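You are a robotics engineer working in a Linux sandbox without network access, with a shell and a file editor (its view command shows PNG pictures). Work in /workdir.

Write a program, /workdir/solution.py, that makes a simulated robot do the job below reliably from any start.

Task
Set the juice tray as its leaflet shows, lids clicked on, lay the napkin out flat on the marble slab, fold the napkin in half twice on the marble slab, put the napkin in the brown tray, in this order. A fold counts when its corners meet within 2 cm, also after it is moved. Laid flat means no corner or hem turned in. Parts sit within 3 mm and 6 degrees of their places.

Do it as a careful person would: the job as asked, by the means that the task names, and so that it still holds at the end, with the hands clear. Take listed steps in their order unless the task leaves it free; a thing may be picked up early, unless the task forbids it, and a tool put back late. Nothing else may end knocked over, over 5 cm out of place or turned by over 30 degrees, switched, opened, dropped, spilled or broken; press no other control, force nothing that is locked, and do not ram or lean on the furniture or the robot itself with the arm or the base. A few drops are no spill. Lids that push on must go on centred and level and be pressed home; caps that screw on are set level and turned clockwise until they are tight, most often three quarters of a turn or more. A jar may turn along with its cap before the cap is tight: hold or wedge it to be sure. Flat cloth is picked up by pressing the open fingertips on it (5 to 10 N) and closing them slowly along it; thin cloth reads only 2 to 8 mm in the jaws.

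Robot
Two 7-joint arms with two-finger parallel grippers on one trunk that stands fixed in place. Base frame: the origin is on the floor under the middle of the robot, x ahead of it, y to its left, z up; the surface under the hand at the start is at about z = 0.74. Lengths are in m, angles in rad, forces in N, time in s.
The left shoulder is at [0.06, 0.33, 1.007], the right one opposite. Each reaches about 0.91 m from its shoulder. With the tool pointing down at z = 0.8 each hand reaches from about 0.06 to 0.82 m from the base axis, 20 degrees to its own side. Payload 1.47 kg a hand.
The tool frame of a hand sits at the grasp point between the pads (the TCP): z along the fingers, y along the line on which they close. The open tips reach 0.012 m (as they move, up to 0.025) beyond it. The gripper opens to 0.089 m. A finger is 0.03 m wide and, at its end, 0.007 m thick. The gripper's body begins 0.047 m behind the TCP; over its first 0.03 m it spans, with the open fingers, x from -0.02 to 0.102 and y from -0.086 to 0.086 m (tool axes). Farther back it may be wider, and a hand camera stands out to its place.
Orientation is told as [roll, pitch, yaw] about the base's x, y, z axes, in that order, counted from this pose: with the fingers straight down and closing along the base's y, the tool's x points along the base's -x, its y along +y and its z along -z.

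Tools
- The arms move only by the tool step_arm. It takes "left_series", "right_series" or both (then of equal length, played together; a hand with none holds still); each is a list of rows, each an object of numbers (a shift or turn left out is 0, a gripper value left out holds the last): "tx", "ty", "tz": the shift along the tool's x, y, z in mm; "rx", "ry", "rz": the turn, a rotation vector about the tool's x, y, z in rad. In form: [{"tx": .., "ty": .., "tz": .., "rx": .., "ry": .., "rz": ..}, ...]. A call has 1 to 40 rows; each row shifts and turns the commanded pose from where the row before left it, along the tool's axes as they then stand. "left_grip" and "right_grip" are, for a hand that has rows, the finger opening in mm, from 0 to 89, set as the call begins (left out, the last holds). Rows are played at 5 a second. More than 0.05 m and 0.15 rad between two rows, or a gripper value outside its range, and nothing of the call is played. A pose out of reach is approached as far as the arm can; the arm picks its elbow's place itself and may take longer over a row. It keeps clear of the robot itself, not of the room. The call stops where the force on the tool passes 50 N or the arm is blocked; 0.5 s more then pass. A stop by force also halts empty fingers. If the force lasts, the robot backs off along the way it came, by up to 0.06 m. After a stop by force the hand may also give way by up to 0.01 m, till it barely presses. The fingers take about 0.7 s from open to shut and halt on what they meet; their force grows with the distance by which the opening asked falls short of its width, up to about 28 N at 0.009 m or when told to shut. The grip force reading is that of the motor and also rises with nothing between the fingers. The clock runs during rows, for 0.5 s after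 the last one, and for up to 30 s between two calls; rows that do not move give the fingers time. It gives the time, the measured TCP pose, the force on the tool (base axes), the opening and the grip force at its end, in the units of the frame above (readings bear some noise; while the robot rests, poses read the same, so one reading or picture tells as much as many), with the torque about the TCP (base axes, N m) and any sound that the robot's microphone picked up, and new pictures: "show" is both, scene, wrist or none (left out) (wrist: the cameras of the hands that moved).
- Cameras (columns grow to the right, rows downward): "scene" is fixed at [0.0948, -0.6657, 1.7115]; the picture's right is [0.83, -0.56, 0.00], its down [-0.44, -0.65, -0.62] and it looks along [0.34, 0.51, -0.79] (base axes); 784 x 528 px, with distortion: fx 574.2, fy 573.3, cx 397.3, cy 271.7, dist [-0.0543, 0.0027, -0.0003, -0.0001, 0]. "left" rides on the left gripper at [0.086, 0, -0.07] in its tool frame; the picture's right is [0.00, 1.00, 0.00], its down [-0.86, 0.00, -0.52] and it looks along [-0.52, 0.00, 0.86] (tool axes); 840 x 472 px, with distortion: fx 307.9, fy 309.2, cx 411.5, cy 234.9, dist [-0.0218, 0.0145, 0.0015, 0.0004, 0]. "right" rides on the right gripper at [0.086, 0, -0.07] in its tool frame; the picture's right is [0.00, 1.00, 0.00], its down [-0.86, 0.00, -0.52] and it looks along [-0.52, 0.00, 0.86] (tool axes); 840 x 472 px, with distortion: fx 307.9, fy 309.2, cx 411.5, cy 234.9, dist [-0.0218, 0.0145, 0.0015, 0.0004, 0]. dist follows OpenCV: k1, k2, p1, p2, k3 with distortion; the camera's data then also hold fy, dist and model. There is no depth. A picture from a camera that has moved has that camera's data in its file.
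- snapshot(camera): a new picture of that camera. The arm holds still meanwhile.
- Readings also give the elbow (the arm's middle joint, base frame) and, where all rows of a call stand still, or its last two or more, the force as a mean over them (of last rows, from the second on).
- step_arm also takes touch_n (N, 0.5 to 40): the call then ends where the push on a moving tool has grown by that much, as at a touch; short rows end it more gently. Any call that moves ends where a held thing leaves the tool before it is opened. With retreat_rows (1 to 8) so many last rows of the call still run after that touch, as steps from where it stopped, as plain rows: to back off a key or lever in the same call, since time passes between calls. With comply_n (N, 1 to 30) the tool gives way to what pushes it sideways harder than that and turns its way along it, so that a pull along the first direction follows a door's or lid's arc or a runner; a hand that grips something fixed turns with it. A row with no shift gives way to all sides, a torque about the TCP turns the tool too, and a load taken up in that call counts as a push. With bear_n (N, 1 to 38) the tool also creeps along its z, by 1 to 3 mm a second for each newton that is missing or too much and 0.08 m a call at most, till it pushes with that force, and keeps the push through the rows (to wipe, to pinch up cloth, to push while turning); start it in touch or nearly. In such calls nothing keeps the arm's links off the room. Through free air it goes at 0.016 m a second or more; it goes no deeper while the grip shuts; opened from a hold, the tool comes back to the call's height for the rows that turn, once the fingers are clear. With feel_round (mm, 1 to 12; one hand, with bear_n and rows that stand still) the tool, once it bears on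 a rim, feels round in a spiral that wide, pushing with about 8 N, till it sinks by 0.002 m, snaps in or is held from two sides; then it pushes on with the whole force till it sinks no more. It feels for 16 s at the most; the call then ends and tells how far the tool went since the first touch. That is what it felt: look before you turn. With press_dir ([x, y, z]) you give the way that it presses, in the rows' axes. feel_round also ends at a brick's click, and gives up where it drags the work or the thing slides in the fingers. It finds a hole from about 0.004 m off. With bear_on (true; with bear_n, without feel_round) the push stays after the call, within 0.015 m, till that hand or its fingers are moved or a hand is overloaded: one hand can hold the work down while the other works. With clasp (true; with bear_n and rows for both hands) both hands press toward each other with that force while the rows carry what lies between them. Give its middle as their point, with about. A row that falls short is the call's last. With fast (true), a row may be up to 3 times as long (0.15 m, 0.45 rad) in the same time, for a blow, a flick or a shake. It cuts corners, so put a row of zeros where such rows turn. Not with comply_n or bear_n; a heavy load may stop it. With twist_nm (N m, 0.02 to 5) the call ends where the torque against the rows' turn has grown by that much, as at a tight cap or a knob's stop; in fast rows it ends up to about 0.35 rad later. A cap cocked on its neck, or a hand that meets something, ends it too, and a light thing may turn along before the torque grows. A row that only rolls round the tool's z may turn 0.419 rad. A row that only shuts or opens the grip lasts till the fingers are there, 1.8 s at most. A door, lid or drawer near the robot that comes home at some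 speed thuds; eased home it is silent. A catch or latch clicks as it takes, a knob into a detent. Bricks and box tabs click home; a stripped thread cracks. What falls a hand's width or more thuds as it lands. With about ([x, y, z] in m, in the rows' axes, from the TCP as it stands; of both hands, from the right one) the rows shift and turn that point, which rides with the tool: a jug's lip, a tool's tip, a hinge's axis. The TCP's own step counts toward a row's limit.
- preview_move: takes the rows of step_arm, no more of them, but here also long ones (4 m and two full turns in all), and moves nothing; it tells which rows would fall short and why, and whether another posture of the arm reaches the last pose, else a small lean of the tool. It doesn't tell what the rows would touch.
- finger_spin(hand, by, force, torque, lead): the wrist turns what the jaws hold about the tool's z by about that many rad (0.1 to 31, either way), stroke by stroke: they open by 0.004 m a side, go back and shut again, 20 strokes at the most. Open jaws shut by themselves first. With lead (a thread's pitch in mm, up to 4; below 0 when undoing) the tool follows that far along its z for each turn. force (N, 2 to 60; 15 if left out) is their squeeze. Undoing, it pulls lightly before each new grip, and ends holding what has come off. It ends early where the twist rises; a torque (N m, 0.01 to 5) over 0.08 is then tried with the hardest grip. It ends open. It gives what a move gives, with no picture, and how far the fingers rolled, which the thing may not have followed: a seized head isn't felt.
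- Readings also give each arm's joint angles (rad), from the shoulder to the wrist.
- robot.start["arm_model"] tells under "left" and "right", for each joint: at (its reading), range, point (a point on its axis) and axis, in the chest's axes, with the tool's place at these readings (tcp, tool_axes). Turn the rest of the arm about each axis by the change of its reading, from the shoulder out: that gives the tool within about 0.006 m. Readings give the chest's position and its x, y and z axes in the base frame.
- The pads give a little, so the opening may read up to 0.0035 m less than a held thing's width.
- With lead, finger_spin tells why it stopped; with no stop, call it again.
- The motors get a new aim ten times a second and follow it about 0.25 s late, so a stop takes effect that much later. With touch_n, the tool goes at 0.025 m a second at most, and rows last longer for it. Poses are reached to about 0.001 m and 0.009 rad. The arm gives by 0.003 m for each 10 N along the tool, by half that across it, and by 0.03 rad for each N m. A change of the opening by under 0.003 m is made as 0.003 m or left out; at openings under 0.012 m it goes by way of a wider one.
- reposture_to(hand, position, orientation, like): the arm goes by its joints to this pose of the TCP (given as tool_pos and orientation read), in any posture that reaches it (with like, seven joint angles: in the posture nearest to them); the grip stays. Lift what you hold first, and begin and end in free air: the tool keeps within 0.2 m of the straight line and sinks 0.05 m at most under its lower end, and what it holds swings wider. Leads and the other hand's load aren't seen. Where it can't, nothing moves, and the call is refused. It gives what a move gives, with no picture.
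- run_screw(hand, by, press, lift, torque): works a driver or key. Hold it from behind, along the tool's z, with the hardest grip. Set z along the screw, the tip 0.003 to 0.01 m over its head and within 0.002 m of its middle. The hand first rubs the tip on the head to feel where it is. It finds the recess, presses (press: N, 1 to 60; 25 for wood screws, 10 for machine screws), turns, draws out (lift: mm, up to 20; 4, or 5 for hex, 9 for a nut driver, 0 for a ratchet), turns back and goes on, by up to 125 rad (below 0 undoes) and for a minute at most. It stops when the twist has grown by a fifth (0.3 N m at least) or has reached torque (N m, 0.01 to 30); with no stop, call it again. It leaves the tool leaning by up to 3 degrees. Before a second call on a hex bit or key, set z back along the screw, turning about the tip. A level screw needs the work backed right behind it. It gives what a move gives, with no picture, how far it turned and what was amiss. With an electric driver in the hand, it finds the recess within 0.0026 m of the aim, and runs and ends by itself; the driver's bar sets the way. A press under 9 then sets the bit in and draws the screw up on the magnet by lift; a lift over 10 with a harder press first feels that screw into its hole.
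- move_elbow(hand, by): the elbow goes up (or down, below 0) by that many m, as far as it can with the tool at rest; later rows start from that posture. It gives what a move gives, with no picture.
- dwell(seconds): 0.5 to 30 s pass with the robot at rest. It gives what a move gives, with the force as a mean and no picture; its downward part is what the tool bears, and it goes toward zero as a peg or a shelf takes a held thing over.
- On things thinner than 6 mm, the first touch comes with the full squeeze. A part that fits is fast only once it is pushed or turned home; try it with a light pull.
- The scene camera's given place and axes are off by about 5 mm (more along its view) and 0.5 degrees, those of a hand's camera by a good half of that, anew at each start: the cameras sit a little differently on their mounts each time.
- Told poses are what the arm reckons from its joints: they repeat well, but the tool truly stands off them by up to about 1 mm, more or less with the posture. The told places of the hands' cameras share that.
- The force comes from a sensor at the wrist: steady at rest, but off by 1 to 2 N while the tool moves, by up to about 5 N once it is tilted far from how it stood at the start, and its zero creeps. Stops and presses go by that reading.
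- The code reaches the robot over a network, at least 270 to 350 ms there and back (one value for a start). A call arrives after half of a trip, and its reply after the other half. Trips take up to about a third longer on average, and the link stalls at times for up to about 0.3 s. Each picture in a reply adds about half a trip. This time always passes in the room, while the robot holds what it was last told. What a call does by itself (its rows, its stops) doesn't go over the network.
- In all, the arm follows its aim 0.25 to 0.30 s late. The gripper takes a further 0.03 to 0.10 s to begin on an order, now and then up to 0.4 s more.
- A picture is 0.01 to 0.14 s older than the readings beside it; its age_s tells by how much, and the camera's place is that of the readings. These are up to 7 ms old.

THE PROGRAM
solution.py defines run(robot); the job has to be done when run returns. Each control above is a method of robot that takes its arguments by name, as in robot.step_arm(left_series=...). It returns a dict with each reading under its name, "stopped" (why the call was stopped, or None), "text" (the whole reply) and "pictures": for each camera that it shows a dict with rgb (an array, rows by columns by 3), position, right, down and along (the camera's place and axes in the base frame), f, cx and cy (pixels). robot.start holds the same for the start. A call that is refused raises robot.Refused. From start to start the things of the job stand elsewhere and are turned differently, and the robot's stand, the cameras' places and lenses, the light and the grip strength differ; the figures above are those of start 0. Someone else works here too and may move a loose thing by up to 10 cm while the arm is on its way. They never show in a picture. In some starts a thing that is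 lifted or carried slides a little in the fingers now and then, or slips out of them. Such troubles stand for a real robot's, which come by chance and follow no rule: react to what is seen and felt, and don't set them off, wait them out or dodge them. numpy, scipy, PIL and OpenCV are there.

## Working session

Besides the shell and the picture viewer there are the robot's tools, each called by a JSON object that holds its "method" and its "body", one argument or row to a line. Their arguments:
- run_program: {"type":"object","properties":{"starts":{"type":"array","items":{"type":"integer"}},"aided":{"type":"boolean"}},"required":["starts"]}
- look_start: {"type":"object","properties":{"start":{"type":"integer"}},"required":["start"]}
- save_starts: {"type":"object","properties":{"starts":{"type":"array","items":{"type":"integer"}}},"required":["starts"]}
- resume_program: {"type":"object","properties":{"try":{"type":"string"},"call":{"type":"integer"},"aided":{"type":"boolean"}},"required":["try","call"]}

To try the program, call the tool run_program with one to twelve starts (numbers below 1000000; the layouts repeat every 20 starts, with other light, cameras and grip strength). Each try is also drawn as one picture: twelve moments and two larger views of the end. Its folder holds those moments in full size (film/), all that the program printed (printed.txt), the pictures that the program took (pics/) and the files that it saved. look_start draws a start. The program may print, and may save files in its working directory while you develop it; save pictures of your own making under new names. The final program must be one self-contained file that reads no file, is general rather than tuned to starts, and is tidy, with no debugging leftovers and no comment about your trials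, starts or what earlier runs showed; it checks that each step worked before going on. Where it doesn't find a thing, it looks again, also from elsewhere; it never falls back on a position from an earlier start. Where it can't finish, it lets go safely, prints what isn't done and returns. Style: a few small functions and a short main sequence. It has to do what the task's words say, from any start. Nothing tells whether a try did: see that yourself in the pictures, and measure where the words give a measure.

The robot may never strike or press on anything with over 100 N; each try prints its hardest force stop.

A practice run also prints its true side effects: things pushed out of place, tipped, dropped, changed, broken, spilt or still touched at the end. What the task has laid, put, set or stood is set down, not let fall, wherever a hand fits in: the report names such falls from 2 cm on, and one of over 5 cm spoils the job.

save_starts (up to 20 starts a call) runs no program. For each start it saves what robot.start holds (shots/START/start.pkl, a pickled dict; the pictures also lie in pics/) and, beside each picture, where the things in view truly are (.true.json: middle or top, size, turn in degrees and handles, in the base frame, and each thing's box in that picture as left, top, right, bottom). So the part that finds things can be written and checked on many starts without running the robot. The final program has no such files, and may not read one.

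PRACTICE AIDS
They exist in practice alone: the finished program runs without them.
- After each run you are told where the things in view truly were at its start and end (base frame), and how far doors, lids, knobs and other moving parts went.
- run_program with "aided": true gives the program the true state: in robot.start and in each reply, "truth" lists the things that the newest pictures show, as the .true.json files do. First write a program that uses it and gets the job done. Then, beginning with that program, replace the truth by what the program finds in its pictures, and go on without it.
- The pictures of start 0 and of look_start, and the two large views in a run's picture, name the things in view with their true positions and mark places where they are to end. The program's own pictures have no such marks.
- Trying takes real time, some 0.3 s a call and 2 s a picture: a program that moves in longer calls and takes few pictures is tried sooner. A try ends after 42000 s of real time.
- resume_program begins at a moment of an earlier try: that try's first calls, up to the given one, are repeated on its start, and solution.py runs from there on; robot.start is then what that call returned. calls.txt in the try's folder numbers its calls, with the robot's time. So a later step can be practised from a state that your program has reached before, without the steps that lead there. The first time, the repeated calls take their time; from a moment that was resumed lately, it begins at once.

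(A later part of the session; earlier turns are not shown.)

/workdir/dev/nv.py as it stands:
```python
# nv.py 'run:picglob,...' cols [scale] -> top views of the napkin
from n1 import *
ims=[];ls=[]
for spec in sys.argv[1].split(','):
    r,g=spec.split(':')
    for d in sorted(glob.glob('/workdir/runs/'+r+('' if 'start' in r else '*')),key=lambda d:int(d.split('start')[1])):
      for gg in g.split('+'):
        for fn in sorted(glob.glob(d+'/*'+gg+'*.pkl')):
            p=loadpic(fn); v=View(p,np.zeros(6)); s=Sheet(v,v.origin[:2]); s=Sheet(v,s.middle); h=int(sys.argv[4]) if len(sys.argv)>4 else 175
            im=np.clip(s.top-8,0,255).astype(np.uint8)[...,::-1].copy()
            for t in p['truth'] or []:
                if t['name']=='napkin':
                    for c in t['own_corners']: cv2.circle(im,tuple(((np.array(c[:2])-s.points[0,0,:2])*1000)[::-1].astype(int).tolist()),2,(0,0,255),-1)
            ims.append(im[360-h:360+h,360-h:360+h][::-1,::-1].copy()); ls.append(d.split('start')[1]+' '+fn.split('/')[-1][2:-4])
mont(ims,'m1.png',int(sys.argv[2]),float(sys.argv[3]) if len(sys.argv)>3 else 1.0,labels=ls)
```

{"method": "resume_program", "body": {
  "try": "047_start0",
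  "call": 106,
  "aided": true
}}

```text
start 0: the program ran to its end; ended at 312 s after 28 calls; force stops 0; side effects: none; picture: runs/049_start0/film.png
truly, at the start (base frame, m): white spice shaker middle [0.586, -0.488, 0.767], turned -118.0 degrees; green juice cup middle [0.37, -0.088, 0.782], turned 124.0 degrees; steel straw middle [0.481, -0.467, 0.82], turned -89.0 degrees; orange juice cup middle [0.328, -0.184, 0.782], turned -84.0 degrees; steel straw middle [0.525, -0.466, 0.82], turned -89.0 degrees; green cup lid middle [0.36, -0.432, 0.754], turned -97.0 degrees; orange cup lid middle [0.386, -0.344, 0.754], turned 5.0 degrees; napkin middle [0.685, 0.177, 0.759], its own corners [[0.785, 0.207, 0.744], [0.773, 0.114, 0.741], [0.644, 0.035, 0.741], [0.612, 0.262, 0.741]], 40% lying open; marble slab top [0.465, 0.125, 0.74], turned -90.0 degrees; brown tray top [0.545, -0.185, 0.746], turned -90.0 degrees; clear shot beaker middle [0.355, -0.607, 0.767], turned -90.0 degrees; clear juicing bowl middle [0.38, -0.75, 0.767], turned -90.0 degrees; black pulp beaker middle [0.355, -0.522, 0.767], turned -90.0 degrees; orange shaft seal middle [0.455, -0.635, 0.746], turned -90.0 degrees; green froth sieve middle [0.44, -0.555, 0.752], turned -90.0 degrees; white wiper cage middle [0.37, -0.905, 0.771], turned -70.0 degrees
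truly, at the end (base frame, m): white spice shaker middle [0.586, -0.488, 0.767], turned -118.0 degrees; green juice cup middle [0.37, -0.088, 0.782], turned 124.0 degrees; steel straw middle [0.481, -0.467, 0.82], turned -89.0 degrees; orange juice cup middle [0.328, -0.184, 0.782], turned -84.0 degrees; steel straw middle [0.525, -0.466, 0.82], turned -89.0 degrees; green cup lid middle [0.36, -0.432, 0.754], turned -97.0 degrees; orange cup lid middle [0.386, -0.344, 0.754], turned 5.0 degrees; napkin middle [0.534, -0.181, 0.752], its own corners [[0.476, -0.111, 0.749], [0.471, -0.116, 0.748], [0.471, -0.111, 0.747], [0.474, -0.125, 0.749]], 25% lying open; marble slab top [0.465, 0.125, 0.74], turned -90.0 degrees; brown tray top [0.545, -0.185, 0.746], turned -90.0 degrees; brown tray middle [0.545, -0.24, 0.751], turned -90.0 degrees; leaflet middle [0.806, -0.286, 0.873], turned -89.0 degrees
```

{"method": "resume_program", "body": {
  "try": "047_start14",
  "call": 109,
  "aided": true
}}

```text
start 14: the program ran to its end; ended at 325 s after 28 calls; force stops 0; side effects: none; picture: runs/050_start14/film.png
truly, at the start (base frame, m): white spice shaker middle [0.311, -0.286, 0.767], turned 95.0 degrees; green juice cup middle [0.276, 0.044, 0.782], turned 133.0 degrees; steel straw middle [0.489, -0.339, 0.82], turned -71.0 degrees; orange juice cup middle [0.262, -0.05, 0.782], turned -130.0 degrees; steel straw middle [0.531, -0.325, 0.82], turned -71.0 degrees; green cup lid middle [0.217, -0.261, 0.754], turned -123.0 degrees; orange cup lid middle [0.267, -0.149, 0.754], turned -83.0 degrees; napkin middle [0.585, 0.291, 0.755], its own corners [[0.648, 0.351, 0.779], [0.697, 0.286, 0.741], [0.615, 0.174, 0.766],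 [0.469, 0.331, 0.741]], 41% lying open; marble slab top [0.365, 0.275, 0.74], turned -90.0 degrees; brown tray top [0.445, -0.035, 0.746], turned -90.0 degrees; leaflet middle [0.723, -0.054, 0.873], turned -81.0 degrees; steel straw holder middle [0.51, -0.332, 0.762], turned -71.0 degrees; brown tray middle [0.445, -0.09, 0.751], turned -90.0 degrees; red feed hopper middle [0.515, -0.425, 0.76], turned -90.0 degrees; green pusher middle [0.42, -0.41, 0.781], turned -90.0 degrees; green froth sieve middle [0.34, -0.405, 0.752], turned -90.0 degrees
truly, at the end (base frame, m): white spice shaker middle [0.311, -0.286, 0.767], turned 95.0 degrees; green juice cup middle [0.276, 0.044, 0.782], turned 133.0 degrees; steel straw middle [0.489, -0.339, 0.82], turned -71.0 degrees; orange juice cup middle [0.262, -0.05, 0.782], turned -130.0 degrees; steel straw middle [0.531, -0.325, 0.82], turned -71.0 degrees; green cup lid middle [0.217, -0.261, 0.754], turned -123.0 degrees; orange cup lid middle [0.267, -0.149, 0.754], turned -83.0 degrees; napkin middle [0.442, -0.029, 0.749], its own corners [[0.376, 0.037, 0.748], [0.376, 0.032, 0.747], [0.377, 0.036, 0.747], [0.382, 0.032, 0.749]], 26% lying open; marble slab top [0.365, 0.275, 0.74], turned -90.0 degrees; brown tray top [0.445, -0.035, 0.746], turned -90.0 degrees; brown tray middle [0.445, -0.09, 0.751], turned -90.0 degrees; leaflet middle [0.723, -0.054, 0.873], turned -81.0 degrees
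```

{"method": "resume_program", "body": {
  "try": "047_start14",
  "call": 109,
  "aided": true
}}

```text
start 14: the program ran to its end; ended at 325 s after 28 calls; force stops 0; side effects: none; picture: runs/051_start14/film.png
truly, at the start (base frame, m): white spice shaker middle [0.311, -0.286, 0.767], turned 95.0 degrees; green juice cup middle [0.276, 0.044, 0.782], turned 133.0 degrees; steel straw middle [0.489, -0.339, 0.82], turned -71.0 degrees; orange juice cup middle [0.262, -0.05, 0.782], turned -130.0 degrees; steel straw middle [0.531, -0.325, 0.82], turned -71.0 degrees; green cup lid middle [0.217, -0.261, 0.754], turned -123.0 degrees; orange cup lid middle [0.267, -0.149, 0.754], turned -83.0 degrees; napkin middle [0.585, 0.291, 0.755], its own corners [[0.648, 0.351, 0.779], [0.697, 0.286, 0.741], [0.615, 0.174, 0.766], [0.469, 0.331, 0.741]], 41% lying open; marble slab top [0.365, 0.275, 0.74], turned -90.0 degrees; brown tray top [0.445, -0.035, 0.746], turned -90.0 degrees; leaflet middle [0.723, -0.054, 0.873], turned -81.0 degrees; steel straw holder middle [0.51, -0.332, 0.762], turned -71.0 degrees; brown tray middle [0.445, -0.09, 0.751], turned -90.0 degrees; red feed hopper middle [0.515, -0.425, 0.76], turned -90.0 degrees; green pusher middle [0.42, -0.41, 0.781], turned -90.0 degrees; green froth sieve middle [0.34, -0.405, 0.752], turned -90.0 degrees
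truly, at the end (base frame, m): white spice shaker middle [0.311, -0.286, 0.767], turned 95.0 degrees; green juice cup middle [0.276, 0.044, 0.782], turned 133.0 degrees; steel straw middle [0.489, -0.339, 0.82], turned -71.0 degrees; orange juice cup middle [0.262, -0.05, 0.782], turned -130.0 degrees; steel straw middle [0.531, -0.325, 0.82], turned -71.0 degrees; green cup lid middle [0.217, -0.261, 0.754], turned -123.0 degrees; orange cup lid middle [0.267, -0.149, 0.754], turned -83.0 degrees; napkin middle [0.437, -0.033, 0.751], its own corners [[0.375, 0.037, 0.748], [0.374, 0.033, 0.748], [0.374, 0.036, 0.747], [0.382, 0.032, 0.751]], 27% lying open; marble slab top [0.365, 0.275, 0.74], turned -90.0 degrees; brown tray top [0.445, -0.035, 0.746], turned -90.0 degrees; brown tray middle [0.445, -0.09, 0.751], turned -90.0 degrees; leaflet middle [0.723, -0.054, 0.873], turned -81.0 degrees
```

```bash
cd /workdir; for r in 048 049 050 051; do python dev/sm.py $r -n 20| cut -c1-260; done; cd dev; python nv.py 048:slide_packet+put_in_tray,049:put_in_tray,050:slide_packet+put_in_tray,051:put_in_tray 3 1.8 120
```

```text
== 0 
== 0 
== 14 
== 14 
```

View /workdir/dev/m1.png

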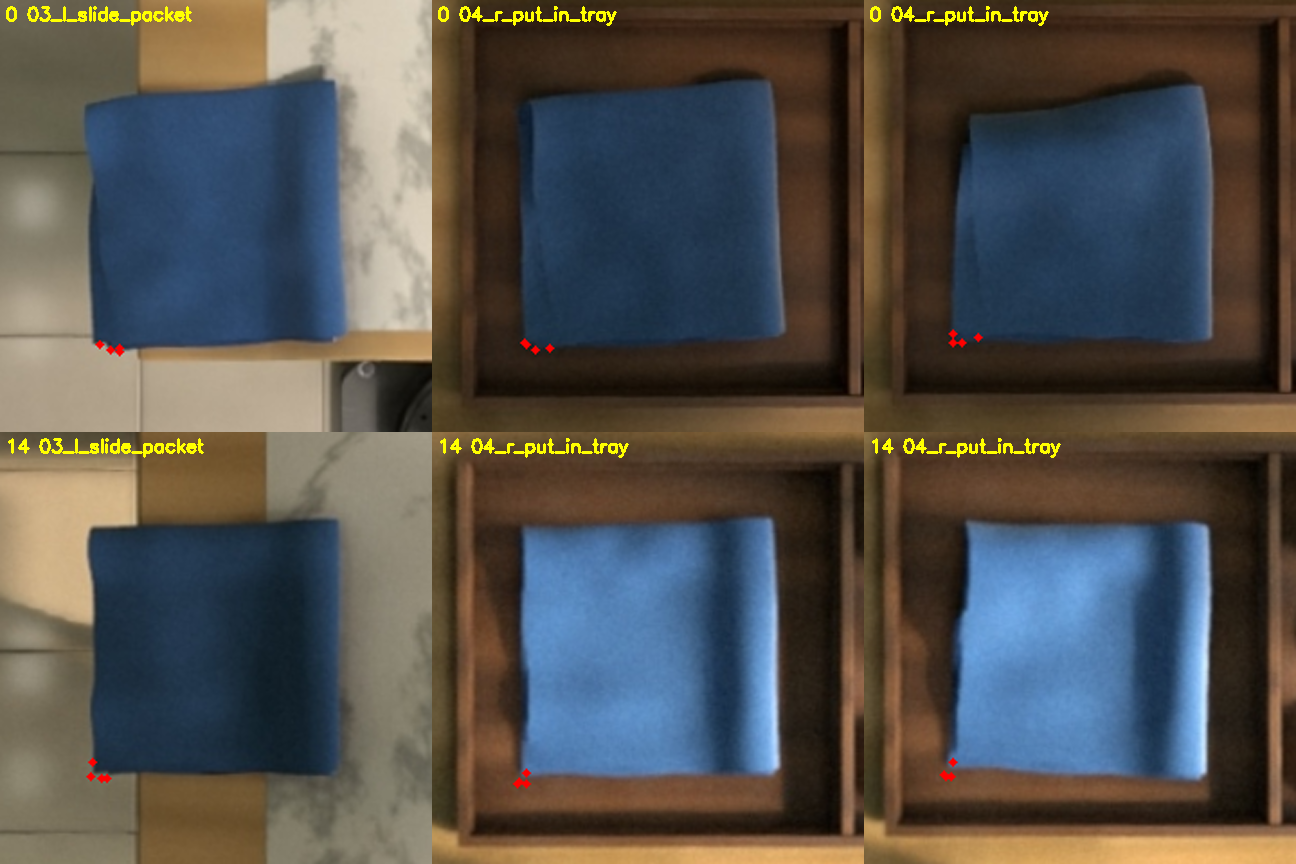

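```bash
cd /workdir; grep -h REFUSED runs/0[34]*/log.txt | cut -c1-260 | sort | uniq -c; grep -B3 -A1 REFUSED runs/044_start17/log.txt | cut -c1-200 | head -20; tail -4 runs/044_start17/calls.log | cut -c1-250; for s in 0 8; do grep -h -B4 -A3 "force" runs/044_start$s/calls.log | cut -c1-220; done
```

```text
      1 REFUSED reposture_to it found no way there; nothing moved
    raise Trouble("the napkin is not folded and in the tray")
<run_path>.Trouble: the napkin is not folded and in the tray

REFUSED reposture_to it found no way there; nothing moved
[505] t=1081  |r [359,-226,1000] F[-0.9, -1.4, -0.6] w69.6 g0   W6467
[506] t=1082  |l [412,163,980] F[-0.9, -0.1, -0.2] w88.8 g0   W6468
[507] t=1086 reposture_to  |l [330,528,1019] F[-0.7, 0.0, -0.2] w88.8 g0   W6475
[508] t=1086  |r [359,-226,1000] F[-1.1, -1.3, -0.6] w69.6 g0   W6477
[50] t=107  |r [589,-487,898] F[-0.3, -0.1, -0.2] w30.0 g27   W237
[51] t=109  |r [548,-341,898] F[-0.1, -0.1, -0.2] w30.0 g28   W243
[52] t=111  |r [548,-341,839] F[-0.2, -0.2, 0.0] w30.0 g27   W247
[53] t=112  |r [548,-341,839] F[-0.3, -0.1, -0.2] w30.0 g28   W249
[54] t=115 touch_n=4 |r [547,-342,803] F[-0.5, -0.3, 0.8] w30.0 g28 stopped in row 9 (right hand): the force on the tool changed by as much as was asked; the commanded pose now lies on the row's lin  W256
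[55] t=116  |r [547,-342,803] F[-0.2, -0.4, 0.5] w49.7 g0   W258
[56] t=118  |r [547,-341,940] F[-0.4, -0.6, 0.1] w49.7 g0   W261
[57] t=120  |r [494,-329,944] F[-0.3, -0.3, -0.1] w49.7 g0   W262
--
[70] t=137  |r [330,-183,862] F[-0.5, -0.1, -0.1] w53.2 g28   W294
[71] t=140  |r [482,-342,862] F[-0.1, -0.3, -0.4] w53.2 g28   W303
[72] t=142  |r [482,-341,862] F[-0.1, -0.2, -0.3] w53.2 g28   W306
[73] t=143  |r [482,-341,862] F[-0.2, -0.3, -0.2] w53.2 g28   W309
[74] t=146 touch_n=4 |r [482,-341,826] F[-0.3, -0.3, 0.5] w53.2 g28 stopped in row 9 (right hand): the force on the tool changed by as much as was asked; the commanded pose now lies on the row's lin  W318
[75] t=148  |r [482,-341,826] F[-0.1, -0.2, 0.3] w74.0 g0   W322
[76] t=149  |r [482,-341,940] F[-0.8, -0.4, 0.3] w74.0 g0   W325
[77] t=151  |r [426,-343,945] F[-0.1, -0.4, 0.2] w74.0 g0   W328
--
[90] t=168  |r [372,-87,901] F[-0.2, -0.4, -0.3] w52.9 g28   W365
[91] t=172  |r [614,-340,901] F[-0.1, 0.5, -0.1] w52.9 g28   W376
[92] t=174  |r [613,-341,863] F[-0.7, -0.3, -0.2] w52.9 g28   W381
[93] t=175  |r [613,-341,862] F[-0.3, -0.3, -0.2] w52.9 g28   W385
[94] t=178 touch_n=4 |r [614,-341,826] F[0.1, -0.4, 0.7] w52.9 g28 stopped in row 9 (right hand): the force on the tool changed by as much as was asked; the commanded pose now lies on the row's lin  W392
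[95] t=179  |r [614,-341,826] F[-0.3, -0.3, 0.2] w73.7 g0   W396
[96] t=180  |r [614,-342,940] F[-0.4, -0.2, -0.1] w73.7 g0   W398
[97] t=182  |r [559,-343,945] F[-0.2, -0.4, 0.0] w73.7 g0   W400
--
[110] t=202  |r [388,-344,891] F[-0.6, -0.4, -0.3] w21.9 g28   W448
[111] t=207  |r [483,-341,891] F[-0.6, -0.2, 0.0] w21.9 g28   W464
[112] t=209  |r [483,-341,886] F[-0.6, -0.2, 0.0] w21.9 g28   W470
[113] t=210  |r [483,-341,887] F[-0.4, -0.1, -0.3] w21.9 g28   W474
[114] t=212 touch_n=4 |r [483,-341,871] F[-0.7, -0.1, 0.5] w21.9 g28 stopped in row 6 (right hand): the force on the tool changed by as much as was asked; the commanded pose now lies on the row's lin  W481
[115] t=214 bear_n=12 comply_n=2 |r [486,-341,870] F[-1.5, 0.0, 12.5] w21.9 g28   W493
[116] t=217 bear_n=24 comply_n=2 |r [489,-341,870] F[-2.9, -0.6, 25.5] w21.9 g28   W507
[117] t=220 bear_n=38 comply_n=2 |r [492,-341,870] F[-1.6, -1.1, 36.2] w21.9 g28   W519
[118] t=221  |r [487,-341,870] F[-0.9, -1.1, 22.0] w21.9 g28   W525
[119] t=222  |r [475,-341,865] F[1.8, -0.7, 3.0] w21.9 g28  {'heard': 'snap'} W532
[120] t=223 touch_n=4 |r [475,-341,864] F[0.0, 0.1, 1.8] w21.9 g27 stopped in row 1 (right hand): the force on the tool changed by as much as was asked; the commanded pose now lies on the row's lin  W537
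[121] t=224  |r [475,-340,864] F[1.4, -1.1, 0.4] w21.9 g28   W541
[122] t=226  |r [475,-341,864] F[-0.3, -0.2, 0.2] w42.1 g0   W546
[123] t=227  |r [474,-341,940] F[-0.3, -0.1, 0.3] w42.1 g0   W548
--
[137] t=248  |r [362,-431,914] F[-0.5, 0.0, -0.2] w21.9 g28   W593
[138] t=252  |r [614,-340,912] F[-0.8, -0.6, -0.3] w21.9 g28   W605
[139] t=254  |r [613,-341,888] F[-0.6, -0.2, 0.0] w21.9 g28   W609
[140] t=255  |r [613,-341,888] F[-0.6, -0.2, -0.2] w21.9 g28   W613
[141] t=257 touch_n=4 |r [613,-341,871] F[-0.5, 0.0, 0.8] w21.9 g28 stopped in row 6 (right hand): the force on the tool changed by as much as was asked; the commanded pose now lies on the row's lin  W619
[142] t=260 bear_n=12 comply_n=2 |r [616,-340,870] F[-2.4, -0.3, 11.7] w21.9 g28   W630
[143] t=262 bear_n=24 comply_n=2 |r [618,-340,869] F[-2.8, 0.2, 23.4] w21.9 g29   W640
[144] t=265 bear_n=38 comply_n=2 |r [619,-340,868] F[-3.4, 0.4, 36.8] w21.9 g28   W653
[145] t=266  |r [612,-341,864] F[-2.1, 0.5, 1.6] w21.9 g28 stopped in row 1 (right hand): the force on the tool passed its limit at 50 N (the readings are from after the stop); the commande {'heard': 'snap', 'stops so fa
[146] t=268  |r [612,-341,864] F[-0.7, -0.1, 0.2] w42.1 g0  {'stops so far': '1, the hardest at 50 N'} W663
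[147] t=269  |r [611,-342,940] F[-0.6, 0.0, -0.8] w42.1 g0  {'stops so far': '1, the hardest at 50 N'} W665
[148] t=271  |r [558,-342,944] F[-1.0, 0.1, 0.2] w42.1 g0  {'stops so far': '1, the hardest at 50 N'} W668
--
[161] t=289  |r [527,-466,1018] F[-0.6, -0.1, 0.1] w8.1 g28  {'stops so far': '1, the hardest at 50 N'} W708
[162] t=293  |r [480,-340,1018] F[-0.6, -0.2, -0.1] w8.1 g28  {'stops so far': '1, the hardest at 50 N'} W716
[163] t=294  |r [480,-340,1018] F[-0.7, -0.1, -0.1] w8.1 g28  {'stops so far': '1, the hardest at 50 N'} W721
[164] t=296  |r [480,-340,1018] F[-0.9, -0.1, 0.2] w8.1 g28  {'stops so far': '1, the hardest at 50 N'} W725
[165] t=302 touch_n=4 |r [481,-340,892] F[-0.6, 0.0, 0.6] w8.1 g28 stopped in row 27 (right hand): the force on the tool changed by as much as was asked; the commanded pose now lies on the row's li {'stops so far': '1, t
[166] t=303  |r [482,-340,892] F[-0.5, -0.1, 0.3] w27.5 g0  {'stops so far': '1, the hardest at 50 N'} W751
[167] t=305  |r [481,-340,940] F[-0.1, 0.0, 0.0] w27.5 g0  {'stops so far': '1, the hardest at 50 N'} W755
[168] t=306  |r [425,-342,945] F[-0.8, -0.1, 0.1] w27.5 g0  {'stops so far': '1, the hardest at 50 N'} W758
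--
[181] t=326  |r [483,-467,1017] F[-0.8, 0.1, 0.2] w7.6 g28  {'stops so far': '1, the hardest at 50 N'} W798
[182] t=328  |r [615,-342,1017] F[-0.5, 0.0, -0.1] w7.6 g28  {'stops so far': '1, the hardest at 50 N'} W804
[183] t=330  |r [615,-342,1016] F[-0.6, 0.0, -0.2] w7.6 g28  {'stops so far': '1, the hardest at 50 N'} W808
[184] t=331  |r [615,-342,1018] F[-0.6, -0.1, 0.2] w7.6 g27  {'stops so far': '1, the hardest at 50 N'} W811
[185] t=337 touch_n=4 |r [616,-342,892] F[-0.6, -0.1, 0.5] w7.6 g28 stopped in row 27 (right hand): the force on the tool changed by as much as was asked; the commanded pose now lies on the row's li {'stops so far': '1, 
[186] t=339  |r [616,-342,892] F[-0.8, -0.3, 0.4] w27.5 g0  {'stops so far': '1, the hardest at 50 N'} W833
[187] t=340  |r [615,-342,940] F[-0.7, 0.1, 0.1] w27.5 g0  {'stops so far': '1, the hardest at 50 N'} W836
[188] t=342  |r [560,-344,946] F[-1.0, -0.2, 0.3] w27.5 g0  {'stops so far': '1, the hardest at 50 N'} W839
[50] t=120  |r [617,-302,897] F[-0.3, 0.1, -0.7] w30.0 g28   W265
[51] t=122  |r [547,-192,898] F[-0.5, 0.1, -0.3] w30.0 g28   W272
[52] t=124  |r [548,-192,840] F[-0.2, 0.3, -0.3] w30.0 g29   W276
[53] t=126  |r [548,-192,840] F[0.0, 0.3, -0.3] w30.0 g28   W279
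[54] t=128 touch_n=4 |r [547,-192,803] F[-0.3, 0.0, 0.2] w30.0 g28 stopped in row 9 (right hand): the force on the tool changed by as much as was asked; the commanded pose now lies on the row's lin  W285
[55] t=130  |r [547,-192,803] F[0.0, 0.2, -0.1] w49.6 g0   W289
[56] t=132  |r [546,-192,939] F[0.2, 0.0, -0.2] w49.6 g0   W291
[57] t=134  |r [511,-233,945] F[0.0, 0.5, 0.2] w49.6 g0   W294
--
[70] t=155  |r [330,-108,862] F[-0.1, 0.0, -0.4] w52.8 g28   W333
[71] t=158  |r [482,-192,862] F[-0.1, 0.1, -0.6] w52.8 g28   W339
[72] t=160  |r [481,-192,862] F[-0.2, 0.0, -0.3] w52.8 g28   W343
[73] t=161  |r [482,-192,862] F[-0.1, 0.0, -0.5] w52.8 g28   W346
[74] t=164 touch_n=4 |r [481,-191,826] F[-0.2, -0.3, 0.6] w52.8 g28 stopped in row 9 (right hand): the force on the tool changed by as much as was asked; the commanded pose now lies on the row's lin  W354
[75] t=166  |r [481,-191,826] F[-0.1, -0.1, 0.3] w73.6 g0   W358
[76] t=167  |r [481,-191,939] F[0.0, 0.2, 0.0] w73.6 g0   W360
[77] t=169  |r [534,-208,945] F[0.1, 0.1, -0.1] w73.6 g0   W363
--
[90] t=194  |r [363,-8,901] F[-0.1, 0.2, -0.3] w52.4 g28   W420
[91] t=198  |r [612,-192,902] F[-0.4, 0.1, -0.5] w52.4 g28   W432
[92] t=200  |r [613,-192,863] F[-0.2, 0.0, -0.5] w52.4 g28   W438
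[93] t=201  |r [613,-192,863] F[0.0, 0.1, -0.4] w52.4 g28   W441
[94] t=204 touch_n=4 |r [613,-192,826] F[0.0, 0.4, 0.0] w52.4 g28 stopped in row 9 (right hand): the force on the tool changed by as much as was asked; the commanded pose now lies on the row's lin  W450
[95] t=206  |r [613,-192,826] F[-0.4, 0.3, -0.1] w74.4 g0   W455
[96] t=207  |r [612,-192,940] F[0.1, 0.1, -0.5] w74.4 g0   W458
[97] t=209  |r [558,-193,945] F[-0.1, 0.3, 0.0] w74.4 g0   W461
--
[110] t=231  |r [437,-326,899] F[-0.1, 0.0, -0.4] w22.0 g28   W513
[111] t=236  |r [482,-190,897] F[-0.1, 0.3, -0.2] w22.0 g28   W529
[112] t=238  |r [482,-191,888] F[0.1, 0.1, -0.2] w22.0 g28   W535
[113] t=239  |r [482,-191,887] F[0.2, 0.2, -0.2] w22.0 g28   W539
[114] t=241 touch_n=4 |r [482,-190,871] F[-0.2, -0.3, 0.3] w22.0 g28 stopped in row 6 (right hand): the force on the tool changed by as much as was asked; the commanded pose now lies on the row's lin  W547
[115] t=244 bear_n=12 comply_n=2 |r [485,-190,870] F[-1.1, -0.9, 11.9] w22.0 g28   W558
[116] t=246 bear_n=24 comply_n=2 |r [486,-190,870] F[-2.4, -1.4, 24.9] w22.0 g28   W570
[117] t=249 bear_n=38 comply_n=2 |r [488,-190,870] F[-2.1, -1.4, 37.8] w22.0 g28   W582
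[118] t=250  |r [484,-191,870] F[-0.7, 0.9, 20.9] w22.0 g28   W589
[119] t=252  |r [476,-193,865] F[1.7, 0.6, 3.3] w22.0 g28  {'heard': 'snap'} W597
[120] t=253 touch_n=4 |r [476,-194,865] F[0.9, 0.7, 0.8] w22.0 g28 stopped in row 1 (right hand): the force on the tool changed by as much as was asked; the commanded pose now lies on the row's lin  W604
[121] t=254  |r [476,-194,865] F[1.5, 1.8, -0.3] w22.0 g28   W609
[122] t=256  |r [474,-194,865] F[0.0, 0.0, 0.0] w42.0 g0   W614
[123] t=257  |r [474,-194,940] F[-0.2, 0.1, -0.1] w42.0 g0   W617
--
[137] t=280  |r [324,-262,914] F[-0.1, 0.2, 0.0] w21.6 g28   W669
[138] t=284  |r [614,-192,914] F[-0.6, 0.0, 0.3] w21.6 g28   W679
[139] t=285  |r [612,-192,887] F[-0.2, -0.1, 0.2] w21.6 g28   W685
[140] t=287  |r [612,-192,887] F[-0.1, 0.0, 0.0] w21.6 g28   W689
[141] t=289 touch_n=4 |r [612,-192,867] F[-0.2, 0.1, 0.5] w21.6 g28 stopped in row 6 (right hand): the force on the tool changed by as much as was asked; the commanded pose now lies on the row's lin  W696
[142] t=292 bear_n=12 comply_n=2 |r [614,-192,867] F[-2.5, -0.7, 12.4] w21.6 g28   W708
[143] t=294 bear_n=24 comply_n=2 |r [613,-192,865] F[-1.2, -1.1, 22.3] w21.6 g28  {'heard': 'snap'} W721
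[144] t=296  |r [613,-192,865] F[2.9, 1.0, 13.3] w21.6 g28   W727
--
[160] t=319  |r [513,-302,1017] F[0.0, 0.0, -0.2] w8.0 g28   W783
[161] t=322  |r [480,-192,1017] F[-0.1, 0.1, 0.2] w8.0 g28   W790
[162] t=323  |r [480,-193,1017] F[0.0, 0.1, 0.2] w8.0 g28   W795
[163] t=324  |r [481,-192,1018] F[0.0, 0.0, 0.2] w8.0 g28   W798
[164] t=331 touch_n=4 |r [481,-192,892] F[-0.3, -0.1, 0.7] w8.0 g27 stopped in row 27 (right hand): the force on the tool changed by as much as was asked; the commanded pose now lies on the row's li  W819
[165] t=333  |r [480,-191,892] F[0.0, 0.1, 0.2] w27.6 g0   W824
[166] t=334  |r [480,-193,940] F[-0.6, 0.1, 0.4] w27.6 g0   W826
[167] t=336  |r [425,-199,944] F[-0.1, 0.0, 0.6] w27.6 g0   W830
--
[180] t=355  |r [557,-312,1017] F[-0.3, 0.2, 0.0] w8.0 g28   W871
[181] t=358  |r [614,-191,1017] F[-0.1, 0.1, 0.2] w8.0 g28   W879
[182] t=360  |r [614,-192,1017] F[-0.3, 0.2, 0.2] w8.0 g27   W883
[183] t=361  |r [614,-192,1017] F[-0.2, 0.1, 0.2] w8.0 g28   W887
[184] t=368 touch_n=4 |r [615,-192,892] F[-0.2, 0.3, 0.6] w8.0 g28 stopped in row 27 (right hand): the force on the tool changed by as much as was asked; the commanded pose now lies on the row's li  W907
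[185] t=369  |r [614,-193,892] F[-0.2, 0.1, 0.3] w27.6 g0   W913
[186] t=371  |r [614,-192,939] F[-0.2, 0.1, -0.6] w27.6 g0   W916
[187] t=373  |r [558,-194,945] F[-0.1, 0.1, 0.5] w27.6 g0   W920
--
[328] t=701  |r [415,237,840] F[4.6, -5.7, 5.3] w0.0 g23   W3135
[329] t=702  |r [412,237,842] F[2.8, -5.6, 0.5] w0.0 g23  {'right hand out of reach, approached as far as the arm can': 'row 2 (row 2: the arm would meet the other arm; short by 0.006 m and 0.0 rad)'} W3149
[330] t=704 touch_n=4 |l [381,332,814] F[-3.3, 5.9, 0.3] w2.0 g25  {'left hand out of reach, approached as far as the arm can': 'row 1 (row 1: the arm would meet the other arm; short by 0.025 m and 0.0 rad)'} W3163
[331] t=706  |l [381,332,814] F[-3.0, 6.1, 0.3] w32.0 g0   W3178
[332] t=707  |l [381,334,856] F[1.5, 2.6, -1.2] w32.0 g0 stopped in row 2 (right hand): the force on the tool passed its limit at 50 N (the readings are from after the stop) (hand on the  {'stops so far': '1, the hardest
[333] t=709  |r [413,234,847] F[-3.6, -11.2, -1.0] w28.1 g0  {'stops so far': '1, the hardest at 50 N'} W3186
[334] t=710  |r [411,234,860] F[-2.7, -6.7, -7.6] w28.4 g0  {'stops so far': '1, the hardest at 50 N'} W3189
[335] t=711  |r [411,234,860] F[-2.7, -6.8, -7.4] w28.4 g0  {'stops so far': '1, the hardest at 50 N'} W3191
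```

```bash
cd /workdir; diff <(sed -n '/^def lower/,/^def set_part/p' runs/044_start0/solution.py) <(sed -n '/^def lower/,/^def set_part/p' src/c_tray.py); for d in runs/044_start*; do echo -n "${d#runs/044_} "; awk '/gripped .* lid/{f=1;printf "|"} f&&/down/{printf "%s ",$2} /SET .* lid/{f=0; printf "%s %s ",$4,$5}' $d/log.txt; echo -n " snaps@"; grep snap $d/calls.log | grep -o "bear_n=[0-9]*\|touch_n\|t=[0-9]*  |" | sed 's/t=.*/plain/' | tr '\n' ' '; echo; done
```

```text
start0 |[0.8,-0.2,5.9] [-9.6,0.0,-0.6] True [-1.5,0.8] |[-0.4,0.3,5.5] True [2.2,-0.6]  snaps@plain plain 
start1 |[0.7,0.9,5.5] [-9.2,-2.8,-0.8] True [-1.7,-1.3] |[0.0,-0.2,1.4] True [1.0,0.2]  snaps@plain bear_n=24 
start11 |[0.6,0.3,5.3] True [1.0,0.6] |[1.0,0.3,1.5] True [0.1,0.4]  snaps@bear_n=24 bear_n=12 
start13 |[-0.5,-0.1,5.4] True [-0.3,0.4] |[0.6,-0.2,0.9] True [-0.3,-0.8]  snaps@bear_n=24 bear_n=12 
start14 |[0.7,0.1,5.5] [-5.9,-2.5,4.4] [-7.0,-3.1,0.9] True [0.8,-1.0] |[0.1,0.5,0.9] True [-2.7,-0.1]  snaps@bear_n=24 bear_n=24 
start16 |[0.4,0.8,5.8] True [1.1,-0.3] |[0.1,1.1,5.9] True [2.0,-1.3]  snaps@plain plain 
start17 |[0.3,0.9,1.4] True [1.5,0.4] |[-0.5,0.4,1.9] True [0.2,-0.1]  snaps@bear_n=24 bear_n=24 
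start19 |[0.2,0.1,1.5] True [0.6,0.6] |[-0.5,-0.2,5.7] [-9.0,-0.0,-0.4] True [-1.0,-2.2]  snaps@bear_n=24 plain 
start2 |[0.8,-0.6,1.1] True [1.1,-0.4] |[1.1,-0.3,5.1] True [-1.3,-0.8]  snaps@bear_n=24 bear_n=12 
start4 |[0.4,0.1,5.5] True [-0.1,0.4] |[0.5,-0.1,0.6] True [0.1,0.4]  snaps@bear_n=38 touch_n 
start7 |[-0.4,0.7,5.3] True [-0.1,0.4] |[-0.3,0.1,1.3] True [0.8,0.3]  snaps@bear_n=24 bear_n=24 
start8 |[0.6,0.3,5.6] [-8.6,-3.1,-0.4] True [-1.7,-1.7] |[-0.1,0.7,1.7] True [0.6,0.3]  snaps@plain bear_n=24 
```

```bash
cd /workdir; grep -l feel_round runs/*/solution.py | sed 's/_start.*//' | sort -u
```

```text
runs/040
runs/041
```

```bash
cd /workdir; ls -d runs/04[0-3]*| tr '\n' ' '; echo; sed -n '/^def click_on/,/^def fit_in/p;/feel_round/p' $(ls runs/041*/solution.py | head -1) | head -30; for d in runs/04[01]_*; do grep -h feel_round $d/calls.log | sed 's/W[0-9]*$//' | cut -c1-250 | head -2; done | head -24
```

```text
runs/040_start14 runs/040_start22 runs/040_start26 runs/040_start27 runs/040_start31 runs/040_start33 runs/040_start35 runs/040_start36 runs/040_start37 runs/040_start38 runs/041_start14 runs/041_start26 runs/041_start27 runs/041_start31 runs/042_start1 runs/042_start10 runs/042_start11 runs/042_start12 runs/042_start14 runs/042_start3 runs/042_start4 runs/042_start5 runs/042_start7 runs/042_start8 runs/043_start0 runs/043_start1 runs/043_start10 runs/043_start12 runs/043_start14 runs/043_start2 runs/043_start3 runs/043_start5 runs/043_start6 runs/043_start7 runs/043_start8 runs/043_start9 
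    for way_in in ({"comply_n": 1.5}, {"feel_round": 4}, {"feel_round": 9}, None):
def click_on(rig, snaps):
    """Presses a lid ever harder till it is heard to snap home."""
    for press in ({"bear_n": 12, "comply_n": 2}, {"bear_n": 24, "comply_n": 2}, {"bear_n": 38, "comply_n": 2},
                  {"bear_n": 38, "feel_round": 3}):
                  {"bear_n": 38, "feel_round": 3}):
        if rig.snaps == snaps:
            rig.shift(["right"], hold=8, **press)
    rig.shift(["right"], 0.0003 * rig.force("right")[2] * UP)


def set_part(scene, name, onto, level):
    """Puts one part in its place and checks that it sits there."""
    rig, kind, covered = scene.rig, LOOSE[name][0], False
    for _ in range(5):
        if not covered:
            target, yaw = scene.locate(onto, lambda place: scene.best_yaw(name, at(place, level)))
        goal, snaps = at(target, level), rig.snaps
        base, first_yaw = pick(scene, name)
        try:
            lower_in(rig, kind, carry(scene, name, base, goal + offset(name), yaw - first_yaw))  #D
            #F lower_in(rig, kind, carry(scene, name, base, goal, yaw - first_yaw))
            if kind is LID:
                click_on(rig, snaps)
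        except Slipped:
            log('   SLIPPED', name, mm(rig.pose("right")[0]))  #D
            print(f"The {name} slipped out of the fingers.")
        let_go = rig.pose("right")[0]
        rig.shift(["right"], grip=max(rig.width("right"), 2 * kind.radius * (kind is not LID)) + 0.02, hold=1)
        found = scene.measure(name, goal, yaw)
[111] t=239 bear_n=8 feel_round=5 |r [533,-187,866] F[-2.8, -1.9, 7.9] w21.1 g28  {'the right tool went since the first touch': [0.0069, 0.002, -0.0045]} 
[133] t=288 bear_n=8 feel_round=5 |r [655,-192,866] F[1.6, -0.1, -0.7] w21.1 g28 stopped in row 3 (right hand): it sank and bears again, or is held from two sides; the commanded pose is now the measured one {'the right tool went since the first touch
[54] t=134 bear_n=8 feel_round=5 |r [495,-244,803] F[0.5, -0.1, 0.3] w29.7 g25 stopped in row 3 (right hand): it sank and bears again, or is held from two sides; the commanded pose is now the measured one {'the right tool went since the first touch':
[94] t=207 bear_n=8 feel_round=5 |r [564,-242,826] F[0.0, -0.3, 0.6] w53.2 g25 stopped in row 3 (right hand): it sank and bears again, or is held from two sides; the commanded pose is now the measured one {'the right tool went since the first touch':
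[82] t=186 bear_n=8 feel_round=5 |r [447,-291,803] F[-0.1, -0.1, -0.1] w30.1 g28 stopped in row 3 (right hand): it sank and bears again, or is held from two sides; the commanded pose is now the measured one {'the right tool went since the first touch
[103] t=222 bear_n=8 feel_round=5 |r [381,-290,826] F[0.4, -0.1, -0.3] w53.1 g28 stopped in row 3 (right hand): it sank and bears again, or is held from two sides; the commanded pose is now the measured one {'the right tool went since the first touch
[54] t=139 bear_n=8 feel_round=5 |r [544,-292,803] F[0.0, 0.1, 0.2] w29.6 g25 stopped in row 3 (right hand): it sank and bears again, or is held from two sides; the commanded pose is now the measured one {'the right tool went since the first touch': 
[135] t=288 bear_n=8 feel_round=5 |r [612,-291,866] F[-2.1, 0.8, 6.7] w21.1 g25  {'the right tool went since the first touch': [0.0012, -0.0013, -0.0048]} 
[139] t=292 bear_n=8 feel_round=5 |r [532,-239,866] F[-3.3, -0.7, 8.1] w21.6 g28  {'the right tool went since the first touch': [0.0056, -0.0014, -0.0042]} 
[54] t=124 bear_n=8 feel_round=5 |r [497,-241,803] F[-0.3, -0.2, 0.4] w29.6 g28 stopped in row 3 (right hand): it sank and bears again, or is held from two sides; the commanded pose is now the measured one {'the right tool went since the first touch'
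[75] t=177 bear_n=8 feel_round=4 |r [384,-192,822] F[-3.4, -0.4, 9.5] w52.4 g27  {'the right tool went since the first touch': [-0.0008, -0.0001, -0.0034]} 
[75] t=167 bear_n=8 feel_round=4 |r [430,-243,825] F[0.3, 0.3, 0.7] w53.2 g25 stopped in row 11 (right hand): it sank and bears again, or is held from two sides; the commanded pose is now the measured one {'the right tool went since the first touch':
[98] t=214 bear_n=8 feel_round=4 |r [561,-240,825] F[-0.6, 0.0, 0.0] w53.2 g24 stopped in row 11 (right hand): it sank and bears again, or is held from two sides; the commanded pose is now the measured one {'the right tool went since the first touch'
[56] t=147 bear_n=8 feel_round=4 |r [536,-295,811] F[2.9, -0.4, 9.0] w29.6 g26  {'the right tool went since the first touch': [-0.0041, -0.0044, -0.0005]} 
[58] t=165 bear_n=8 feel_round=9 |r [534,-289,810] F[-3.0, -1.3, 7.3] w29.6 g26  {'the right tool went since the first touch': [-0.0019, 0.0061, -0.0002]} 
```

```bash
cd /workdir; for d in runs/040_*; do echo "${d#runs/} $(grep -E 'w2[012]\.[0-9] g' $d/calls.log | grep -E 'touch_n|bear_n' | sed -E 's/^\[[0-9]+\] t=[0-9]+ //; s/\|r \[(-?[0-9]+),(-?[0-9]+),([0-9]+)\] F.*g[0-9]+/\1,\3/; s/stopped in row.*(touch|asked|measured one)//; s/the commanded pose.*//; s/\{.the right tool.*\]\}//; s/ W[0-9]+//; s/touch_n=4/T/; s/bear_n=/B/; s/feel_round=/f/; s/comply_n=2//; s/\{.heard.: .snap.*/SNAP/' | tr -s ' ' | tr '\n' '|' | cut -c1-330)"; done; grep -h "SET .* lid" runs/04[23]_*/log.txt | awk '{print $4}' | sort | uniq -c;  grep -h "hardest" runs/04[23]_*/log.txt | grep -o "hardest at [0-9]* N" | sort | uniq -c
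```

```text
040_start14 
040_start22 T 526,871 ; |B8 f5 533,866 |T 533,866 ; |T 658,871 ; |B8 f5 655,866 ': [-0.0037, -0.0036, -0.0046], 'heard': 'snap'}|T 655,866 ; |B12 658,865 |B24 660,864 |B38 660,864 |B38 f4 660,865 |
040_start26 T 431,871 ; |B8 f5 429,866 |T 428,865 ; |T 564,867 ; |B12 565,866 |B24 563,864 SNAP|
040_start27 
040_start31 
040_start33 T 479,867 ; |B12 481,867 |B24 482,864 SNAP|T 610,872 ; |B8 f5 612,866 |T 613,867 ; |B12 613,866 |B24 612,864 SNAP|
040_start35 T 528,867 ; |B12 529,865 SNAP|T 662,867 ; |B12 662,866 |B24 662,864 SNAP|
040_start36 T 526,870 ; |B8 f5 532,866 |T 531,866 ; |B12 532,865 |B24 530,864 SNAP|T 658,866 ; |B12 659,866 |B24 659,863 SNAP|
040_start37 T 430,867 ; |B12 431,867 |B24 431,865 SNAP|T 565,867 ; |B12 564,867 |B24 564,866 SNAP|
040_start38 
```

```bash
cd /workdir; grep -h -E "SHEET.* (fold_once|slide_strip|fold_again|slide_packet|put_in_tray) " runs/04[5-9]_*/log.txt runs/05*/log.txt | grep gap | sed -E 's/.* p[0-9]+ //; s/mid \[[^ ]*\] //; s/\| open [0-9.]* //; s/ang [^ ]* //' | sort | cut -c1-110
```

```text
fold_again size [137,139] area 0.244 sides [127,132,132,133] top 20 gap 22
fold_again size [137,243] area 0.434 sides [238,128,233,131] top 19 gaps [2,9]
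fold_again size [140,138] area 0.246 sides [134,129,133,135] top 17 gap 9
fold_again size [140,138] area 0.25 sides [134,131,135,137] top 16 gap 12
fold_again size [141,216] area 0.316 sides [210,131,136,156] top 42 gaps [4,19]
fold_again size [142,141] area 0.254 sides [136,131,131,137] top 24 gap 11
fold_again size [142,148] area 0.258 sides [145,127,135,138] top 18 gap 35
fold_again size [143,146] area 0.261 sides [136,131,140,139] top 20 gap 12
fold_again size [179,205] area 0.324 sides [201,133,133,151] top 33 gaps [4,7]
fold_once size [135,279] area 0.488 sides [271,127,277,129] top 15 gaps [4,6]
fold_once size [135,294] area 0.479 sides [284,119,271,104] top 27 gaps [20,21]
fold_once size [136,279] area 0.488 sides [270,128,276,132] top 16 gaps [5,9]
fold_once size [136,280] area 0.492 sides [276,128,276,132] top 15 gaps [7,16]
fold_once size [136,281] area 0.488 sides [279,125,264,121] top 16 gaps [12,13]
fold_once size [137,276] area 0.494 sides [269,133,274,133] top 7 gaps [4,5]
fold_once size [137,278] area 0.491 sides [269,131,276,130] top 17 gaps [4,8]
fold_once size [137,279] area 0.493 sides [267,130,274,134] top 16 gaps [5,8]
fold_once size [137,279] area 0.497 sides [269,132,276,134] top 11 gaps [4,10]
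fold_once size [137,280] area 0.491 sides [277,129,272,117] top 21 gaps [9,13]
fold_once size [137,282] area 0.5 sides [271,128,279,133] top 25 gaps [6,9]
fold_once size [138,274] area 0.496 sides [270,132,271,132] top 8 gaps [4,4]
fold_once size [138,275] area 0.498 sides [269,136,271,133] top 6 gaps [2,4]
fold_once size [138,276] area 0.497 sides [273,128,271,134] top 16 gaps [5,10]
fold_once size [138,278] area 0.497 sides [276,130,269,131] top 13 gaps [9,9]
fold_once size [138,280] area 0.492 sides [268,132,277,133] top 15 gaps [6,6]
fold_once size [138,281] area 0.495 sides [268,133,279,133] top 16 gaps [4,7]
fold_once size [138,281] area 0.497 sides [271,127,279,133] top 16 gaps [7,8]
fold_once size [139,280] area 0.496 sides [273,133,276,129] top 15 gaps [5,6]
put_in_tray size [136,146] area 0.248 sides [125,132,140,133] top 35 gap 33
put_in_tray size [141,140] area 0.235 sides [123,136,137,117] top 34 gap 14
put_in_tray size [141,140] area 0.247 sides [130,137,137,131] top 33 gap 10
put_in_tray size [142,141] area 0.255 sides [136,138,137,132] top 21 gap 8
put_in_tray size [143,142] area 0.258 sides [136,136,138,129] top 25 gap 14
put_in_tray size [143,61] area 0.108 sides [52,132,57,141] top 28 gap 21
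put_in_tray size [145,96] area 0.172 sides [92,135,81,138] top 25 gap 26
slide_packet size [135,152] area 0.234 sides [150,127,121,104] top 34 gap 39
slide_packet size [137,136] area 0.244 sides [132,132,132,133] top 13 gap 10
slide_packet size [138,137] area 0.244 sides [133,130,131,133] top 14 gap 9
slide_packet size [139,137] area 0.242 sides [133,137,129,130] top 17 gap 13
slide_packet size [139,140] area 0.252 sides [136,130,131,134] top 20 gap 11
slide_packet size [140,137] area 0.241 sides [133,135,131,130] top 17 gap 14
slide_packet size [141,137] area 0.247 sides [133,135,134,126] top 23 gap 12
slide_packet size [141,138] area 0.247 sides [134,136,133,126] top 24 gap 12
slide_strip size [134,277] area 0.483 sides [267,128,274,129] top 13 gaps [5,7]
slide_strip size [136,245] area 0.437 sides [238,131,237,132] top 11 gaps [4,8]
slide_strip size [136,245] area 0.439 sides [241,131,241,131] top 8 gaps [3,4]
slide_strip size [136,280] area 0.487 sides [268,129,278,129] top 15 gaps [6,9]
slide_strip size [137,243] area 0.432 sides [240,132,237,132] top 7 gaps [5,17]
slide_strip size [137,244] area 0.433 sides [237,134,239,130] top 5 gaps [5,5]
slide_strip size [137,246] area 0.437 sides [242,128,238,132] top 15 gaps [5,8]
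slide_strip size [137,246] area 0.439 sides [240,128,236,132] top 19 gaps [5,9]
slide_strip size [138,251] area 0.446 sides [246,134,241,132] top 7 gaps [2,3]
slide_strip size [138,277] area 0.485 sides [270,130,270,116] top 11 gaps [10,13]
```

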